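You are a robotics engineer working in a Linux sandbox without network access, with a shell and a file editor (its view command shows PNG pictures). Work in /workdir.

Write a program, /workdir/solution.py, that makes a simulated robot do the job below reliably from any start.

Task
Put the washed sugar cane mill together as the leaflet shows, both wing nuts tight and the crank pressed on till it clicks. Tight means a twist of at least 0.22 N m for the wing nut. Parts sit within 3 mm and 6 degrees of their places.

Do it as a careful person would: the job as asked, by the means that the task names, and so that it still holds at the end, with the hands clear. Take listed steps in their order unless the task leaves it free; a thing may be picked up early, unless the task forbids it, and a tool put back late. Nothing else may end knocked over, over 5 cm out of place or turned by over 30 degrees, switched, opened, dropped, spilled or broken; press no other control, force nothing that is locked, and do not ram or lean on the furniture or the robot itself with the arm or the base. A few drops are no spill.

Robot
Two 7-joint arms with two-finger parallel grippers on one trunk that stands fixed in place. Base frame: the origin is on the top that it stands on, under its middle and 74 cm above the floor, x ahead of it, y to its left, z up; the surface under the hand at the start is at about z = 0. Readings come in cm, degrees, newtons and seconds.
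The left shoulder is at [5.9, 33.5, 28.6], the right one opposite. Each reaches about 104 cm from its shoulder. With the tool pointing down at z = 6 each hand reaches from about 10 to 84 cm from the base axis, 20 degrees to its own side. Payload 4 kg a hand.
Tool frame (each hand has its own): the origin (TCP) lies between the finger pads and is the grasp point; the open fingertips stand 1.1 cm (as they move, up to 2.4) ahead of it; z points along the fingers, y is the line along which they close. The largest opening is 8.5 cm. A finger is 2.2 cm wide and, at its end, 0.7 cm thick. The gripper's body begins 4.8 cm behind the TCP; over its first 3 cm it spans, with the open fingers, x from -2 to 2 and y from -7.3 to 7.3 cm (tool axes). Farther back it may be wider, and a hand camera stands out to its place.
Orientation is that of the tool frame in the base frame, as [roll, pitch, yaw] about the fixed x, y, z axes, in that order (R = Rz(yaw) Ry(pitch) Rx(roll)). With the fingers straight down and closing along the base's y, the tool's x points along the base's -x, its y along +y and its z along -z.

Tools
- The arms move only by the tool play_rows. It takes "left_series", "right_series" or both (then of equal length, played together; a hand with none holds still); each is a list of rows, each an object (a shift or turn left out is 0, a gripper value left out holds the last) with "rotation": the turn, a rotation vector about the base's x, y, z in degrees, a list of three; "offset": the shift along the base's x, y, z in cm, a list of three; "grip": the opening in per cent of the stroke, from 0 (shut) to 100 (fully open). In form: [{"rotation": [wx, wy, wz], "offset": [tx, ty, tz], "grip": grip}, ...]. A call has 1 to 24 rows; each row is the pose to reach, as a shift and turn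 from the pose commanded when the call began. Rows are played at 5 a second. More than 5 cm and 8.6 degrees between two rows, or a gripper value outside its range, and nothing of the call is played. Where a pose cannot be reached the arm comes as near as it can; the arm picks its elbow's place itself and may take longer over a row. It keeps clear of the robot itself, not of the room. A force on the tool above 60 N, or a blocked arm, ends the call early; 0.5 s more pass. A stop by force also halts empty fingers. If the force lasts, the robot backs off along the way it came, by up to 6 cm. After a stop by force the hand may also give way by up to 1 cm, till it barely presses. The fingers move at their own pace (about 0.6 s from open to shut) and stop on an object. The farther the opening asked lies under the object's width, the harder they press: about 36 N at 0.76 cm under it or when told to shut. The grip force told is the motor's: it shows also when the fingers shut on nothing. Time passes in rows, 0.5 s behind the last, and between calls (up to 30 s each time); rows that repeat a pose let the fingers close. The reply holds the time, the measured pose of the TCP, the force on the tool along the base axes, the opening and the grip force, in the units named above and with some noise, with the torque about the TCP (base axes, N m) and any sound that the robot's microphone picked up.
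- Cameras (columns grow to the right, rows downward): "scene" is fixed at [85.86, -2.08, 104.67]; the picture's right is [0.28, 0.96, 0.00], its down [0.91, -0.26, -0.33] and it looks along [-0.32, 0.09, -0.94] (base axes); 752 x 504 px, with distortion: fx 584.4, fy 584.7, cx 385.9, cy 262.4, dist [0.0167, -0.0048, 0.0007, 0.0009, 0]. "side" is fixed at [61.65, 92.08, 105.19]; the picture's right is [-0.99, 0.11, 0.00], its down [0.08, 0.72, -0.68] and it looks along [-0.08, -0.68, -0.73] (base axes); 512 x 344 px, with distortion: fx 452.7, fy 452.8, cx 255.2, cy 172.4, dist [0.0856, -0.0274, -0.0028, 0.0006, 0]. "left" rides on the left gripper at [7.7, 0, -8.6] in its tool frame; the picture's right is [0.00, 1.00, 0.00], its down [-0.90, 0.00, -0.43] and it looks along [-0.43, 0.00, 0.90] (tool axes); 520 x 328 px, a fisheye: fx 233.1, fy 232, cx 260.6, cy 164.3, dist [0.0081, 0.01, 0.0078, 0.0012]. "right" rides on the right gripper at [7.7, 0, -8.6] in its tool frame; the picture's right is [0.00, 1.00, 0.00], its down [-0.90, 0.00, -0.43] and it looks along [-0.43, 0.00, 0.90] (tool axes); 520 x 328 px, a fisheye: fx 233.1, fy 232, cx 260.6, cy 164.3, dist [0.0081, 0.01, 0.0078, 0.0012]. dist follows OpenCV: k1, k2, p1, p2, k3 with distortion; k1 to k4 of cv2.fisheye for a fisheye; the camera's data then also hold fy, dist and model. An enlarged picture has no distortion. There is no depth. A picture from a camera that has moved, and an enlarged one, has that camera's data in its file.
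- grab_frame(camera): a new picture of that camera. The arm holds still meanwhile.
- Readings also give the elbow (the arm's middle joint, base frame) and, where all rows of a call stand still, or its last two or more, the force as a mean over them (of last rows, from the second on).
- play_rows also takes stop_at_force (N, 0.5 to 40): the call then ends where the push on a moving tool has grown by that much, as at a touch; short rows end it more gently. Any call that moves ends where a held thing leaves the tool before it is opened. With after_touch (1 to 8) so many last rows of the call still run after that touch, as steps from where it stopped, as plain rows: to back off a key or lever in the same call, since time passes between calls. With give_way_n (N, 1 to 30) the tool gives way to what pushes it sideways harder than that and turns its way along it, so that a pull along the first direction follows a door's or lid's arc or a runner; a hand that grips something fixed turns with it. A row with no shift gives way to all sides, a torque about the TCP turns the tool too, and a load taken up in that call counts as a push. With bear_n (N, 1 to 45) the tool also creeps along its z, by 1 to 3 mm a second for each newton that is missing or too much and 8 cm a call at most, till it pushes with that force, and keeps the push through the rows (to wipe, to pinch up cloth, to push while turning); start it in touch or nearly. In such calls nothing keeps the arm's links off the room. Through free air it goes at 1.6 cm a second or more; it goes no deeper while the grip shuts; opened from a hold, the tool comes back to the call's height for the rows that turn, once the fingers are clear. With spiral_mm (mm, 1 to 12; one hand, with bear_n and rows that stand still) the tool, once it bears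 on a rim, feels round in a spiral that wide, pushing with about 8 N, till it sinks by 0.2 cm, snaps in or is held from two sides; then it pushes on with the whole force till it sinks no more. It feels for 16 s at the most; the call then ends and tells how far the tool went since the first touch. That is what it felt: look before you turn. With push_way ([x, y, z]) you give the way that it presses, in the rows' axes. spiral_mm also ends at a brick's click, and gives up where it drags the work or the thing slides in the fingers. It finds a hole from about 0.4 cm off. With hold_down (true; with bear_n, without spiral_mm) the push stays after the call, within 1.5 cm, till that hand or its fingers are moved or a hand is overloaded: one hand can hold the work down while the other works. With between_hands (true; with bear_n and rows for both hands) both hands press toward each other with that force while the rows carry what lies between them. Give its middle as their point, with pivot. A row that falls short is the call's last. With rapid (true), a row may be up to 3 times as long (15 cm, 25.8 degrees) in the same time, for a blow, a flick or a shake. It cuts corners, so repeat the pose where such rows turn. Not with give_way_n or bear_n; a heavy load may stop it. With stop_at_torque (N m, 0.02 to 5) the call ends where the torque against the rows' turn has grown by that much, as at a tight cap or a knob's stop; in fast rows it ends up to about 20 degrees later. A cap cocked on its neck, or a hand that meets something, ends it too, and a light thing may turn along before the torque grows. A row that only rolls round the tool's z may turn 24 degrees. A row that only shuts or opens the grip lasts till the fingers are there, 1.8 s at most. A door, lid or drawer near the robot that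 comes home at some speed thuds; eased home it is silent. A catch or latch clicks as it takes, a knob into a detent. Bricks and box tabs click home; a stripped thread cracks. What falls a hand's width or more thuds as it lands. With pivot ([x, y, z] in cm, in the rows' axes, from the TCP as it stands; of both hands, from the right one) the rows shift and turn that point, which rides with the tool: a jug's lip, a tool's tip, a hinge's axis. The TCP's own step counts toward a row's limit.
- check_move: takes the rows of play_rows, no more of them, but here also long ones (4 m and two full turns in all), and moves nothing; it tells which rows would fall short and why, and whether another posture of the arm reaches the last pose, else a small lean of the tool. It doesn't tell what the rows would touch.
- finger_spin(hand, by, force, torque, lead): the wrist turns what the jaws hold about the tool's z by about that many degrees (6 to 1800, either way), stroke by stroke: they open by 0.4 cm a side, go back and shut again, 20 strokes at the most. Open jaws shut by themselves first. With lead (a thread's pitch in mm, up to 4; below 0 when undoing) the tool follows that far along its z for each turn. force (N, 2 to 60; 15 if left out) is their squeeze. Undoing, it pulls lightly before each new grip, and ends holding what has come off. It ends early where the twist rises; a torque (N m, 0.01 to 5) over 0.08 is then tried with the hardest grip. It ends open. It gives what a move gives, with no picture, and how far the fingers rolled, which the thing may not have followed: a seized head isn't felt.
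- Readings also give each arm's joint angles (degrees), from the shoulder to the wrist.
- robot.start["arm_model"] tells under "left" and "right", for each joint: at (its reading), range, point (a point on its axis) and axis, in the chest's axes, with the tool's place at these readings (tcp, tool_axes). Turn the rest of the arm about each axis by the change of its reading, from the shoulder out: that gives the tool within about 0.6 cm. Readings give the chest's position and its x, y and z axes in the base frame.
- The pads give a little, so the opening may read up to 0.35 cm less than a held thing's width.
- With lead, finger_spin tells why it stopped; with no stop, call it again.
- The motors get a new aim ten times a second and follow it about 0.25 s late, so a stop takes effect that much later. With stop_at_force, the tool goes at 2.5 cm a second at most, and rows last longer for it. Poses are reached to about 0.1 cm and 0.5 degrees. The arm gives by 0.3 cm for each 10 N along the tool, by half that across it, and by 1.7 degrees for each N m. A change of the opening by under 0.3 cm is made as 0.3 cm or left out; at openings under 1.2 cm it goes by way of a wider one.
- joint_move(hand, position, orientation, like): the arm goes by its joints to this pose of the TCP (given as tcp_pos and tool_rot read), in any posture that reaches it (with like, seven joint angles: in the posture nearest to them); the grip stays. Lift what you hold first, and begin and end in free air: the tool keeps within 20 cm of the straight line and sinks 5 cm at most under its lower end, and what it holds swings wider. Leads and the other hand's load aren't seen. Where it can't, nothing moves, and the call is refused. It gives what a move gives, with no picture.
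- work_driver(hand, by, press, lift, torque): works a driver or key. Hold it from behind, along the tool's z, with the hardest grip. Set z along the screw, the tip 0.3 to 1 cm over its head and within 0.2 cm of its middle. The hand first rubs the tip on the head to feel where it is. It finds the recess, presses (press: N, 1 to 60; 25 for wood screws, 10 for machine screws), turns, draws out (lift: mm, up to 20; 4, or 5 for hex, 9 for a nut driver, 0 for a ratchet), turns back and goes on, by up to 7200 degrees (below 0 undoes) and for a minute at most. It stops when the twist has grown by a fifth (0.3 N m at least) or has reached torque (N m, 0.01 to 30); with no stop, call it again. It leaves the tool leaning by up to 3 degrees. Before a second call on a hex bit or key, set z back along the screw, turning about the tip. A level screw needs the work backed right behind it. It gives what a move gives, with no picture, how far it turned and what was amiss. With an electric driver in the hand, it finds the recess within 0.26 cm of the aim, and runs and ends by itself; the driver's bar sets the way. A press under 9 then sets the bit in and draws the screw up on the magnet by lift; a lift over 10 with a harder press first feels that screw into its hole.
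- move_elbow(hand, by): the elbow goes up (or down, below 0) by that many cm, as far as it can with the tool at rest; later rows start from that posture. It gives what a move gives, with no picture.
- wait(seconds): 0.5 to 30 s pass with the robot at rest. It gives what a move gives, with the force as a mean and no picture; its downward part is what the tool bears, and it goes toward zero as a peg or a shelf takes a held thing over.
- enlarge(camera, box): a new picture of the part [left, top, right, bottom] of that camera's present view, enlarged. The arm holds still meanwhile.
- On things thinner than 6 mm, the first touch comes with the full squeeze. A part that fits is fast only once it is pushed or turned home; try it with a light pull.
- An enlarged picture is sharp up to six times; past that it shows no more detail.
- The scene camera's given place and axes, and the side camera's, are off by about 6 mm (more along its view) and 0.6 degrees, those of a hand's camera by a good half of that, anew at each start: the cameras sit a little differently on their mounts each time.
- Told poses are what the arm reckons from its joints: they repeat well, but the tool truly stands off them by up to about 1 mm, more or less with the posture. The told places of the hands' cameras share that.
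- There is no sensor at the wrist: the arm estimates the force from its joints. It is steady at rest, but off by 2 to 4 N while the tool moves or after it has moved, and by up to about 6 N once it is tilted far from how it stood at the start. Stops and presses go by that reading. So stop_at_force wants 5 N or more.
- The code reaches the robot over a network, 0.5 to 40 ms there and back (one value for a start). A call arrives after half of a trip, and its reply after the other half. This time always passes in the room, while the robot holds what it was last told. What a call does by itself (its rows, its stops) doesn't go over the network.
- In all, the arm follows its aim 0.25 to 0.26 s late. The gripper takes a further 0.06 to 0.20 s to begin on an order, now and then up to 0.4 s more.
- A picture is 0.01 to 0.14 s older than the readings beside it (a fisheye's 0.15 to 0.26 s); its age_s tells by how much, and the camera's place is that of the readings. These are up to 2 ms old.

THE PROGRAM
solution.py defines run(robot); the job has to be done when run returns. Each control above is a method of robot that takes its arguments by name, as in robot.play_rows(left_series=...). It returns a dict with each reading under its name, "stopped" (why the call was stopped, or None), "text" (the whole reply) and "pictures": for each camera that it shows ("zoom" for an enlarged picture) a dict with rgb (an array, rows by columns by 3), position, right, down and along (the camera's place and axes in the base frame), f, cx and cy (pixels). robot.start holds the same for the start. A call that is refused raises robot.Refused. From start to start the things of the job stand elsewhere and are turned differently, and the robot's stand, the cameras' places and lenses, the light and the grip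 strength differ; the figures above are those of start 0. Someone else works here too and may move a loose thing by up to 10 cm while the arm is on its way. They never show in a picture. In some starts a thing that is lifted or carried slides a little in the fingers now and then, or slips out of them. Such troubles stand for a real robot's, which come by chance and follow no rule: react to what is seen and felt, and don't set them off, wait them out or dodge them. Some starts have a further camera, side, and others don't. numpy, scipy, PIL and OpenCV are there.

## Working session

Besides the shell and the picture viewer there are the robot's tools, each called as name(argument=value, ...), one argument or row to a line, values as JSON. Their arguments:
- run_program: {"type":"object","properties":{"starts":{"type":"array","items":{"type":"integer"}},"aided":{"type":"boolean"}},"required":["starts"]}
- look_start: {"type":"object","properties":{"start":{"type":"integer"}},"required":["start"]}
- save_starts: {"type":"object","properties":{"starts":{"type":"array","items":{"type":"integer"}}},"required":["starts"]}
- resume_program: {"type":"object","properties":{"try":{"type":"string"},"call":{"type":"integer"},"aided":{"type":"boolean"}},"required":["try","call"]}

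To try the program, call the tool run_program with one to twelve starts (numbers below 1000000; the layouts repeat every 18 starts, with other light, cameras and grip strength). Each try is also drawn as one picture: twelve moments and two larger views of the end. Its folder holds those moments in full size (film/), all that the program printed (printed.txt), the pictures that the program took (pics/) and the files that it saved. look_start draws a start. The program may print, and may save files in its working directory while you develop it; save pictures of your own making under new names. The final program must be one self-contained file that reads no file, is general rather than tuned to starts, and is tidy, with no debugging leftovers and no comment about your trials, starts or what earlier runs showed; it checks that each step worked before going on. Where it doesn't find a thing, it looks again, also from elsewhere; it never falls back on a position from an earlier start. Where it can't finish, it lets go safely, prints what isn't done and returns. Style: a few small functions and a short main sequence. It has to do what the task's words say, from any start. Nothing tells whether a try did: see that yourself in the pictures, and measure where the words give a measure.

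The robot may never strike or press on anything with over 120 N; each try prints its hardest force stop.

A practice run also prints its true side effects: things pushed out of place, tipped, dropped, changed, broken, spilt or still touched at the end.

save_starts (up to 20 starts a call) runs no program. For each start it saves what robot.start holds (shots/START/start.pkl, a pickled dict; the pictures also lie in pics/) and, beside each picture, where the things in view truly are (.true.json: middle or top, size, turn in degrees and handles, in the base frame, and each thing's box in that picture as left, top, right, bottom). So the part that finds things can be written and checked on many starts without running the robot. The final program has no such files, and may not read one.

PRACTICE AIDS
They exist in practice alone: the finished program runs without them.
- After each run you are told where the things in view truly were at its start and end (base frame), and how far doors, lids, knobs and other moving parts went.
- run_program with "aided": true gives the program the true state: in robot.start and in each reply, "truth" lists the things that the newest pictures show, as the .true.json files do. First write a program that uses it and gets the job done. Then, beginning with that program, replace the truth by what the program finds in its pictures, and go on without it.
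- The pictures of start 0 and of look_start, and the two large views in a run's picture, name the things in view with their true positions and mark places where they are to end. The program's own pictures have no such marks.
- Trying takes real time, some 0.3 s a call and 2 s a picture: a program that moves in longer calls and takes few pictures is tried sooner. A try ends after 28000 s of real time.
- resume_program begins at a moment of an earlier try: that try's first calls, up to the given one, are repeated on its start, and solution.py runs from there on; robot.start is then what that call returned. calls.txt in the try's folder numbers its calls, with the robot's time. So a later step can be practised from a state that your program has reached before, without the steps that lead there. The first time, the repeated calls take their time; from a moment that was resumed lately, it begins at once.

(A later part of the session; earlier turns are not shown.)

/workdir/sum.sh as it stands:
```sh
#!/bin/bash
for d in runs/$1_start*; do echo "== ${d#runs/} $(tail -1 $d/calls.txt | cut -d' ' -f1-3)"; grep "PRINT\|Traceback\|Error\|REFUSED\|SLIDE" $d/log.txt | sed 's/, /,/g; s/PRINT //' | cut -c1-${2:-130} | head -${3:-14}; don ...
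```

run_program(
  starts=[57,58,59,60,61,62,63,64,65],
  aided=true,
)

```text
start 57: the program ran to its end; ended at 1005 s after 637 calls; force stops 0; side effects: none; picture: runs/032_start57/film.png
truly, at the start (base frame, cm): blue mill frame middle [46.4, -4.6, 7.6], turned 164.0 degrees; juice pan middle [78.6, -33.8, 1.6], turned -177.0 degrees; sieve plate middle [67.8, -12.4, 2.9], turned 135.0 degrees; grooved lower roller middle [23.2, 15.4, 2.8], turned -124.0 degrees; fluted drive roller middle [18.2, 9.6, 2.8], turned -122.0 degrees; brass bearing block middle [71.7, -17.7, 2.4], turned 87.0 degrees; brass bearing block middle [64.5, -14.1, 2.4], turned 83.0 degrees; blue top plate middle [54.7, -26.0, 1.6], turned -148.0 degrees; wing nut middle [23.4, 27.1, 1.6], turned -125.0 degrees; wing nut middle [23.3, 32.2, 1.9], turned 149.0 degrees; mill crank middle [31.9, 23.7, 2.1], turned -121.0 degrees; cane mill leaflet middle [29.9, -30.0, 13.3], turned 131.0 degrees; long dark parts board middle [24.2, 18.9, 0.8], turned 149.0 degrees
truly, at the end (base frame, cm): blue mill frame middle [46.4, -4.7, 7.6], turned 165.0 degrees; juice pan middle [46.5, -4.4, 2.5], turned 164.0 degrees; sieve plate middle [47.5, -1.1, 3.9], turned 165.0 degrees; grooved lower roller middle [45.4, -8.2, 6.4], turned -97.0 degrees; fluted drive roller middle [44.2, -8.0, 10.6], turned 75.0 degrees; brass bearing block middle [40.4, -6.9, 8.5], turned 165.0 degrees; brass bearing block middle [50.5, -9.7, 8.5], turned 165.0 degrees; blue top plate middle [45.5, -8.3, 12.6], turned 165.0 degrees; wing nut middle [40.9, -5.1, 14.9], turned 44.0 degrees; wing nut middle [50.0, -11.5, 14.9], turned -11.0 degrees; mill crank middle [34.1, -5.4, 6.8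], turned -104.0 degrees; cane mill leaflet middle [29.9, -30.0, 13.3], turned 131.0 degrees

start 58: the program ran to its end; ended at 1940 s after 1155 calls; force stops 0; side effects: none; picture: runs/032_start58/film.png
truly, at the start (base frame, cm): blue mill frame middle [52.2, -6.7, 7.6], turned 103.0 degrees; juice pan middle [50.5, -40.3, 1.9], turned 90.0 degrees; sieve plate middle [58.0, -27.0, 2.9], turned 90.0 degrees; grooved lower roller middle [47.5, 25.5, 2.8], turned 179.0 degrees; fluted drive roller middle [40.0, 26.9, 2.8], turned -180.0 degrees; brass bearing block middle [54.3, -46.8, 1.6], turned 79.0 degrees; brass bearing block middle [52.3, -24.7, 2.4], turned 112.0 degrees; blue top plate middle [38.9, -28.2, 1.6], turned 137.0 degrees; wing nut middle [55.3, 31.5, 1.6], turned -87.0 degrees; wing nut middle [56.9, 41.3, 0.8], turned 154.0 degrees; mill crank middle [59.1, 22.3, 2.1], turned 180.0 degrees; long dark parts board middle [51.0, 26.5, 0.8], turned 90.0 degrees; cane mill leaflet middle [19.2, -6.0, 13.3], turned 91.0 degrees; wide dark parts board middle [50.5, -32.5, 0.9], turned 90.0 degrees
truly, at the end (base frame, cm): blue mill frame middle [52.2, -6.7, 7.6], turned 103.0 degrees; juice pan middle [52.5, -6.6, 2.5], turned 103.0 degrees; sieve plate middle [56.0, -5.9, 3.9], turned 103.0 degrees; grooved lower roller middle [48.6, -7.6, 6.4], turned 12.0 degrees; fluted drive roller middle [48.3, -6.1, 10.6], turned 13.0 degrees; brass bearing block middle [49.7, -12.6, 8.5], turned 103.0 degrees; brass bearing block middle [47.5, -2.4, 8.5], turned 103.0 degrees; blue top plate middle [48.6, -7.5, 12.6], turned -77.0 degrees; wing nut middle [51.5, -31.2, 2.1], turned 172.0 degrees; wing nut middle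 [49.3, -2.0, 14.9], turned -19.0 degrees; mill crank middle [59.2, 22.3, 2.1], turned -180.0 degrees

start 59: the program ran to its end; ended at 1054 s after 680 calls; force stops 0; side effects: none; picture: runs/032_start59/film.png
truly, at the start (base frame, cm): blue mill frame middle [49.2, 6.8, 7.6], turned 99.0 degrees; juice pan middle [50.5, -30.3, 1.9], turned 90.0 degrees; sieve plate middle [58.0, -17.0, 2.9], turned 90.0 degrees; grooved lower roller middle [50.3, 33.4, 2.8], turned -178.0 degrees; fluted drive roller middle [42.7, 34.4, 2.8], turned -177.0 degrees; brass bearing block middle [51.3, -39.9, 1.6], turned 97.0 degrees; brass bearing block middle [53.8, -7.3, 1.6], turned -30.0 degrees; blue top plate middle [46.5, -16.3, 2.0], turned 179.0 degrees; wing nut middle [58.5, 38.0, 1.6], turned -99.0 degrees; wing nut middle [55.2, 50.2, 0.8], turned -94.0 degrees; mill crank middle [62.0, 30.7, 2.1], turned -177.0 degrees; long dark parts board middle [53.7, 34.5, 0.8], turned 93.0 degrees; cane mill leaflet middle [19.5, -1.0, 13.3], turned 79.0 degrees; wide dark parts board middle [50.5, -22.5, 0.9], turned 90.0 degrees
truly, at the end (base frame, cm): blue mill frame middle [49.2, 6.7, 7.6], turned 100.0 degrees; juice pan middle [49.4, 6.7, 2.5], turned 100.0 degrees; sieve plate middle [52.8, 7.4, 3.9], turned 100.0 degrees; grooved lower roller middle [45.5, 6.1, 6.4], turned -171.0 degrees; fluted drive roller middle [45.3, 7.3, 10.6], turned 10.0 degrees; brass bearing block middle [46.3, 0.9, 8.5], turned 99.0 degrees; brass bearing block middle [44.6, 11.2, 8.5], turned -81.0 degrees; blue top plate middle [45.5, 6.0, 12.6], turned -80.0 degrees; wing nut middle [46.5, 11.5, 14.9], turned -1.0 degrees; wing nut middle [44.5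, 0.6, 14.9], turned 123.0 degrees; mill crank middle [43.8, 17.6, 6.8], turned 9.0 degrees

start 60: the program ran to its end; ended at 1090 s after 665 calls; force stops 0; side effects: none; picture: runs/032_start60/film.png
truly, at the start (base frame, cm): blue mill frame middle [45.8, -4.3, 7.6], turned 127.0 degrees; juice pan middle [74.7, -26.6, 1.9], turned -41.0 degrees; sieve plate middle [67.2, -13.4, 2.9], turned 135.0 degrees; grooved lower roller middle [23.2, 13.5, 2.8], turned -140.0 degrees; fluted drive roller middle [16.6, 9.7, 2.8], turned -139.0 degrees; brass bearing block middle [73.5, -15.8, 2.4], turned -170.0 degrees; brass bearing block middle [62.6, -17.2, 2.4], turned 19.0 degrees; blue top plate middle [56.8, -27.5, 1.6], turned 49.0 degrees; wing nut middle [23.3, 24.8, 1.9], turned 131.0 degrees; wing nut middle [22.1, 37.0, 0.8], turned -22.0 degrees; mill crank middle [34.1, 18.6, 2.1], turned -139.0 degrees; cane mill leaflet middle [21.0, -21.6, 13.3], turned 128.0 degrees; wide dark parts board middle [65.8, -22.6, 0.9], turned 135.0 degrees; long dark parts board middle [25.2, 16.5, 0.8], turned 131.0 degrees
truly, at the end (base frame, cm): blue mill frame middle [45.8, -4.3, 7.6], turned 127.0 degrees; juice pan middle [46.0, -4.1, 2.5], turned 127.0 degrees; sieve plate middle [48.7, -1.9, 3.9], turned 127.0 degrees; grooved lower roller middle [42.7, -6.4, 6.4], turned 36.0 degrees; fluted drive roller middle [42.0, -5.4, 10.6], turned 37.0 degrees; brass bearing block middle [39.7, -2.3, 8.5], turned 127.0 degrees; brass bearing block middle [45.9, -10.7, 8.5], turned 127.0 degrees; blue top plate middle [42.8, -6.5, 12.6], turned -54.0 degrees; wing nut middle [44.3, -11.8, 14.9], turned -6.0 degrees; wing nut middle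 [41.2, -1.2, 14.9], turned -22.0 degrees; mill crank middle [36.0, 3.1, 6.8], turned 36.0 degrees

start 61: the program ran to its end; ended at 1020 s after 645 calls; force stops 0; side effects: none; picture: runs/032_start61/film.png
truly, at the start (base frame, cm): blue mill frame middle [51.3, -4.7, 7.6], turned 73.0 degrees; juice pan middle [51.0, -47.6, 1.7], turned -5.0 degrees; sieve plate middle [59.3, -27.2, 2.9], turned 90.0 degrees; grooved lower roller middle [48.5, 24.0, 2.8], turned -178.0 degrees; fluted drive roller middle [40.9, 25.1, 2.8], turned -177.0 degrees; brass bearing block middle [54.4, -33.7, 2.4], turned -123.0 degrees; brass bearing block middle [54.9, -21.2, 2.4], turned 27.0 degrees; blue top plate middle [44.3, -27.2, 2.0], turned 90.0 degrees; wing nut middle [61.0, 30.4, 1.6], turned 84.0 degrees; wing nut middle [59.5, 41.0, 0.8], turned -49.0 degrees; mill crank middle [60.2, 21.5, 2.1], turned -177.0 degrees; long dark parts board middle [51.9, 25.2, 0.8], turned 93.0 degrees; cane mill leaflet middle [21.6, -6.7, 13.3], turned 93.0 degrees; wide dark parts board middle [51.8, -32.7, 0.9], turned 90.0 degrees
truly, at the end (base frame, cm): blue mill frame middle [51.2, -4.8, 7.6], turned 73.0 degrees; juice pan middle [51.4, -4.9, 2.5], turned 73.0 degrees; sieve plate middle [54.8, -5.8, 3.9], turned 73.0 degrees; grooved lower roller middle [47.6, -3.7, 6.4], turned 163.0 degrees; fluted drive roller middle [48.1, -2.4, 10.6], turned -17.0 degrees; brass bearing block middle [46.1, -8.6, 8.5], turned -107.0 degrees; brass bearing block middle [49.2, 1.4, 8.5], turned 73.0 degrees; blue top plate middle [47.7, -3.6, 12.6], turned 73.0 degrees; wing nut middle [51.0, 0.8, 14.9], turned -30.0 degrees; wing nut middle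 [44.3, -8.1, 14.9], turned -22.0 degrees; mill crank middle [51.5, 7.4, 6.8], turned -17.0 degrees

start 62: the program ran to its end; ended at 1070 s after 669 calls; force stops 0; side effects: none; picture: runs/032_start62/film.png
truly, at the start (base frame, cm): blue mill frame middle [46.7, 9.7, 7.6], turned 97.0 degrees; juice pan middle [44.1, -35.1, 1.7], turned 147.0 degrees; sieve plate middle [53.2, -12.8, 2.9], turned 96.0 degrees; grooved lower roller middle [42.6, 42.4, 2.8], turned 174.0 degrees; fluted drive roller middle [35.2, 44.1, 2.8], turned 175.0 degrees; brass bearing block middle [46.4, -19.4, 2.4], turned 18.0 degrees; brass bearing block middle [46.7, -3.5, 1.6], turned 118.0 degrees; blue top plate middle [38.3, -14.3, 2.0], turned 96.0 degrees; wing nut middle [48.5, 49.3, 1.5], turned -55.0 degrees; wing nut middle [55.5, 53.9, 1.5], turned -34.0 degrees; mill crank middle [54.1, 38.7, 2.1], turned 178.0 degrees; long dark parts board middle [46.2, 43.2, 0.8], turned 88.0 degrees; cane mill leaflet middle [15.7, -0.9, 13.3], turned 90.0 degrees; wide dark parts board middle [46.3, -19.0, 0.9], turned 96.0 degrees
truly, at the end (base frame, cm): blue mill frame middle [46.7, 9.7, 7.6], turned 97.0 degrees; juice pan middle [47.0, 9.6, 2.5], turned 98.0 degrees; sieve plate middle [50.5, 10.1, 3.9], turned 97.0 degrees; grooved lower roller middle [43.0, 9.2, 6.4], turned -173.0 degrees; fluted drive roller middle [42.9, 10.5, 10.6], turned 7.0 degrees; brass bearing block middle [42.3, 14.4, 8.5], turned -83.0 degrees; brass bearing block middle [43.6, 4.0, 8.5], turned 97.0 degrees; blue top plate middle [43.0, 9.3, 12.6], turned 97.0 degrees; wing nut middle [44.2, 14.6, 14.9], turned -45.0 degrees; wing nut middle [41.7, 3.8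, 14.9], turned 145.0 degrees; mill crank middle [42.0, 20.9, 6.8], turned 7.0 degrees

start 63: the program ran to its end; ended at 570 s after 406 calls; force stops 0; side effects: none; picture: runs/032_start63/film.png
truly, at the start (base frame, cm): blue mill frame middle [45.4, -4.1, 7.6], turned 140.0 degrees; juice pan middle [73.1, -33.7, 1.9], turned 169.0 degrees; sieve plate middle [69.0, -14.1, 2.9], turned 135.0 degrees; grooved lower roller middle [26.2, 15.8, 2.8], turned -121.0 degrees; fluted drive roller middle [21.4, 9.8, 2.8], turned -120.0 degrees; brass bearing block middle [66.6, -21.5, 2.4], turned 135.0 degrees; brass bearing block middle [53.9, -12.3, 1.6], turned -48.0 degrees; blue top plate middle [54.7, -26.1, 2.0], turned -41.0 degrees; wing nut middle [24.2, 26.9, 1.6], turned -99.0 degrees; wing nut middle [28.1, 30.9, 1.6], turned 122.0 degrees; mill crank middle [34.4, 24.5, 2.1], turned -118.0 degrees; cane mill leaflet middle [23.6, -24.8, 13.3], turned 134.0 degrees; long dark parts board middle [26.9, 19.4, 0.8], turned 152.0 degrees; wide dark parts board middle [67.7, -23.3, 0.9], turned 135.0 degrees
truly, at the end (base frame, cm): blue mill frame middle [45.4, -4.1, 7.6], turned 140.0 degrees; juice pan middle [45.6, -3.9, 2.5], turned 140.0 degrees; sieve plate middle [47.9, -1.3, 3.9], turned 140.0 degrees; grooved lower roller middle [43.0, -7.0, 6.4], turned -130.0 degrees; fluted drive roller middle [42.0, -6.2, 10.6], turned -131.0 degrees; brass bearing block middle [39.0, -3.6, 8.5], turned 140.0 degrees; brass bearing block middle [46.9, -10.4, 8.5], turned -41.0 degrees; blue top plate middle [43.0, -7.1, 12.6], turned -40.0 degrees; wing nut middle [40.3, 10.3, 1.1], turned -74.0 degrees; wing nut middle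 [28.2, 30.7, 1.5], turned 122.0 degrees; mill crank middle [34.4, 24.5, 2.1], turned -118.0 degrees

start 64: the program ran to its end; ended at 1115 s after 703 calls; force stops 0; side effects: none; picture: runs/032_start64/film.png
truly, at the start (base frame, cm): blue mill frame middle [47.8, -4.0, 7.6], turned 126.0 degrees; juice pan middle [80.3, -25.0, 1.9], turned -141.0 degrees; sieve plate middle [67.2, -13.4, 2.9], turned 135.0 degrees; grooved lower roller middle [24.9, 14.1, 2.8], turned -134.0 degrees; fluted drive roller middle [18.8, 9.6, 2.8], turned -133.0 degrees; brass bearing block middle [65.9, -21.4, 2.4], turned 80.0 degrees; brass bearing block middle [61.4, -5.1, 0.9], turned -49.0 degrees; blue top plate middle [53.2, -24.4, 1.6], turned 17.0 degrees; wing nut middle [29.0, 24.5, 1.6], turned 179.0 degrees; wing nut middle [21.4, 35.8, 0.8], turned -38.0 degrees; mill crank middle [35.1, 20.4, 2.1], turned -133.0 degrees; wide dark parts board middle [65.8, -22.6, 0.9], turned 135.0 degrees; long dark parts board middle [26.6, 17.3, 0.8], turned 137.0 degrees; cane mill leaflet middle [26.2, -26.6, 13.3], turned 133.0 degrees
truly, at the end (base frame, cm): blue mill frame middle [47.8, -4.0, 7.6], turned 126.0 degrees; juice pan middle [47.9, -3.8, 2.5], turned 126.0 degrees; sieve plate middle [50.8, -1.7, 3.9], turned 126.0 degrees; grooved lower roller middle [44.8, -6.2, 6.4], turned 35.0 degrees; fluted drive roller middle [43.9, -4.9, 10.6], turned 36.0 degrees; brass bearing block middle [41.8, -1.9, 8.5], turned 126.0 degrees; brass bearing block middle [47.8, -10.3, 8.5], turned 126.0 degrees; blue top plate middle [44.7, -6.1, 12.6], turned -54.0 degrees; wing nut middle [46.2, -11.5, 14.9], turned 128.0 degrees; wing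 nut middle [43.3, -0.8, 14.9], turned 25.0 degrees; mill crank middle [38.2, 3.8, 6.8], turned 35.0 degrees

start 65: the program ran to its end; ended at 1111 s after 676 calls; force stops 0; side effects: none; picture: runs/032_start65/film.png
truly, at the start (base frame, cm): blue mill frame middle [44.8, -1.8, 7.6], turned 125.0 degrees; juice pan middle [74.5, -29.3, 1.9], turned -115.0 degrees; sieve plate middle [67.2, -13.4, 2.9], turned 135.0 degrees; grooved lower roller middle [26.2, 17.8, 2.8], turned -142.0 degrees; fluted drive roller middle [19.5, 14.2, 2.8], turned -141.0 degrees; brass bearing block middle [64.7, -20.8, 2.4], turned 135.0 degrees; brass bearing block middle [56.7, -9.6, 1.6], turned 169.0 degrees; blue top plate middle [56.6, -24.0, 2.0], turned 135.0 degrees; wing nut middle [25.2, 27.6, 1.6], turned 106.0 degrees; wing nut middle [22.3, 38.2, 0.8], turned -24.0 degrees; mill crank middle [37.2, 22.6, 2.1], turned -141.0 degrees; cane mill leaflet middle [26.5, -25.7, 13.3], turned 131.0 degrees; long dark parts board middle [28.3, 20.8, 0.8], turned 129.0 degrees; wide dark parts board middle [65.8, -22.6, 0.9], turned 135.0 degrees
truly, at the end (base frame, cm): blue mill frame middle [44.8, -1.9, 7.6], turned 125.0 degrees; juice pan middle [45.1, -1.8, 2.5], turned 125.0 degrees; sieve plate middle [47.9, 0.3, 3.9], turned -55.0 degrees; grooved lower roller middle [41.8, -4.0, 6.4], turned 35.0 degrees; fluted drive roller middle [41.1, -2.9, 10.6], turned 35.0 degrees; brass bearing block middle [38.8, 0.3, 8.5], turned 125.0 degrees; brass bearing block middle [44.8, -8.3, 8.5], turned 125.0 degrees; blue top plate middle [41.8, -4.1, 12.6], turned -55.0 degrees; wing nut middle [43.2, -9.4, 14.9], turned -166.0 degrees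; wing nut middle [40.3, 1.3, 14.9], turned -19.0 degrees; mill crank middle [35.4, 5.8, 6.8], turned 35.0 degrees
```

```bash
cd /workdir; ./sum.sh 032
```

```text
== 032_start57 637 1005.4 s
[97 261s] SLIDE juice pan [0.04,-0.06,0.19] down in tool [-0.2,-0.0,1.0] at [48.0,3.0,6.0] 164.0 0 line_up
[102 265s] NOT SITTING juice pan
[632 1058s] The mill is put together: both wing nuts are tight and the crank has clicked on.
== 032_start58 1155 1940.4 s
[93 237s] SLIDE juice pan [-0.08,0.01,0.21] down in tool [-0.0,0.0,1.0] at [60.0,-5.0,17.0] 102.0 1 lower_in
[120 269s] fit_part: the sieve has left the fingers
[202 369s] SLIDE bearing block [0.01,-0.05,0.2] down in tool [0.0,-0.0,1.0] at [50.0,-13.0,21.0] 103.0 0 go
[296 473s] SLIDE top plate [-0.07,-0.18,0.09] down in tool [0.1,-0.0,1.0] at [47.0,-14.0,21.0] -115.0 5 go
[499 844s] SLIDE wing nut [0.14,0.04,-1.82] down in tool [0.9,0.1,0.4] at [34.0,-6.0,20.0] 107.0 11 go
[503 851s] fit_part: the wing nut has slid too far in the fingers
[509 861s] SLIDE wing nut [-0.02,0.04,-0.21] down in tool [-0.0,0.0,1.0] at [54.0,-37.0,4.0] 134.0 72 set_down
[542 899s] SLIDE wing nut [11.14,0.28,11.03] down in tool [1.0,-0.0,0.0] at [48.0,-15.0,27.0] -19.0 0 go
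[542 899s] fit_part: the right arm was stopped on its way
[543 900s] fit_part: the wing nut has left the fingers
[549 908s] NOT SITTING wing nut
[721 1159s] fit_part: the wing nut is not to be seen
[866 1380s] fit_part: the wing nut is not to be seen
[1007 1658s] fit_part: the wing nut is not to be seen
== 032_start59 680 1053.9 s
[86 244s] SLIDE juice pan [0.02,0.09,0.18] down in tool [0.0,-0.0,1.0] at [58.0,-30.0,7.0] 90.0 1 lift
[507 832s] SLIDE wing nut [-0.17,-0.04,-0.1] down in tool [1.0,-0.0,-0.0] at [45.0,-1.0,27.0] 165.0 1 go
[676 1102s] The mill is put together: both wing nuts are tight and the crank has clicked on.
== 032_start60 665 1090.5 s
[84 248s] SLIDE juice pan [-0.03,0.04,0.22] down in tool [-0.0,-0.0,1.0] at [70.0,-32.0,7.0] -42.0 2 lift
[256 467s] NOT SITTING drive roller
[661 1154s] The mill is put together: both wing nuts are tight and the crank has clicked on.
== 032_start61 645 1020.4 s
[153 323s] SLIDE lower roller [0.46,0.02,0.2] down in tool [-0.0,0.2,1.0] at [48.0,-4.0,20.0] 163.0 90 go
[284 472s] SLIDE top plate [-0.09,-0.03,0.37] down in tool [-0.0,-0.0,1.0] at [48.0,-4.0,20.0] 73.0 0 go
[641 1071s] The mill is put together: both wing nuts are tight and the crank has clicked on.
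== 032_start62 669 1070.3 s
[665 1119s] The mill is put together: both wing nuts are tight and the crank has clicked on.
== 032_start63 406 570.0 s
[83 248s] SLIDE juice pan [-0.03,-0.03,0.23] down in tool [-0.0,-0.0,1.0] at [50.0,2.0,20.0] 139.0 1 go
[154 333s] SLIDE lower roller [0.02,0.02,0.23] down in tool [0.0,0.2,1.0] at [43.0,-7.0,16.0] -137.0 89 line_up
[210 407s] SLIDE bearing block [0.07,0.07,0.22] down in tool [0.2,-0.0,1.0] at [54.0,-40.0,6.0] -90.0 0 go
[332 539s] fit_part: the wing nut has left the fingers
[354 564s] fit_part: the wing nut has moved
[364 574s] fit_part: the wing nut has moved
[374 585s] fit_part: the wing nut has moved
[384 596s] fit_part: the wing nut has moved
[394 607s] fit_part: the wing nut has moved
[404 618s] fit_part: the wing nut has moved
[404 618s] Stopped,as fit_part has failed 7 times. Not done: fit_part (wing nut),tighten (wing nut),fit_part (wing nut),tighten (w
== 032_start64 703 1114.7 s
[95 247s] SLIDE juice pan [0.05,-0.07,1.19] down in tool [-0.2,-0.0,1.0] at [54.0,1.0,22.0] 127.0 6 go
[132 297s] fit_part: the sieve has left the fingers
[341 530s] SLIDE top plate [0.22,-0.03,0.03] down in tool [-0.0,-0.0,1.0] at [45.0,-6.0,20.0] -55.0 0 go
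[391 590s] NOT SITTING wing nut
[529 849s] SLIDE wing nut [-0.03,-0.18,0.08] down in tool [1.0,-0.0,-0.0] at [42.0,0.0,27.0] 55.0 4 go
[699 1117s] The mill is put together: both wing nuts are tight and the crank has clicked on.
== 032_start65 676 1111.3 s
[84 231s] SLIDE juice pan [-0.12,-0.03,1.0] down in tool [-0.0,-0.0,1.0] at [51.0,3.0,22.0] 124.0 4 go
[103 290s] SLIDE juice pan [-0.04,0.0,0.24] down in tool [-0.0,0.0,1.0] at [51.0,2.0,8.0] 124.0 6 line_up
[106 294s] SLIDE juice pan [-0.02,-0.13,0.26] down in tool [-0.0,-0.0,1.0] at [51.0,2.0,8.0] 124.0 8 line_up
[107 295s] SLIDE juice pan [-0.04,0.19,-0.78] down in tool [-0.1,-0.0,1.0] at [51.0,2.0,7.0] 124.0 3 ease_in
[134 331s] SLIDE sieve [0.09,0.0,0.26] down in tool [0.0,0.0,1.0] at [48.0,0.0,10.0] -55.0 0 line_up
[667 1183s] SLIDE crank [-0.1,-0.02,0.18] down in tool [-0.0,0.0,1.0] at [34.0,2.0,12.0] -144.0 90 g
[672 1193s] The mill is put together: both wing nuts are tight and the crank has clicked on.
```

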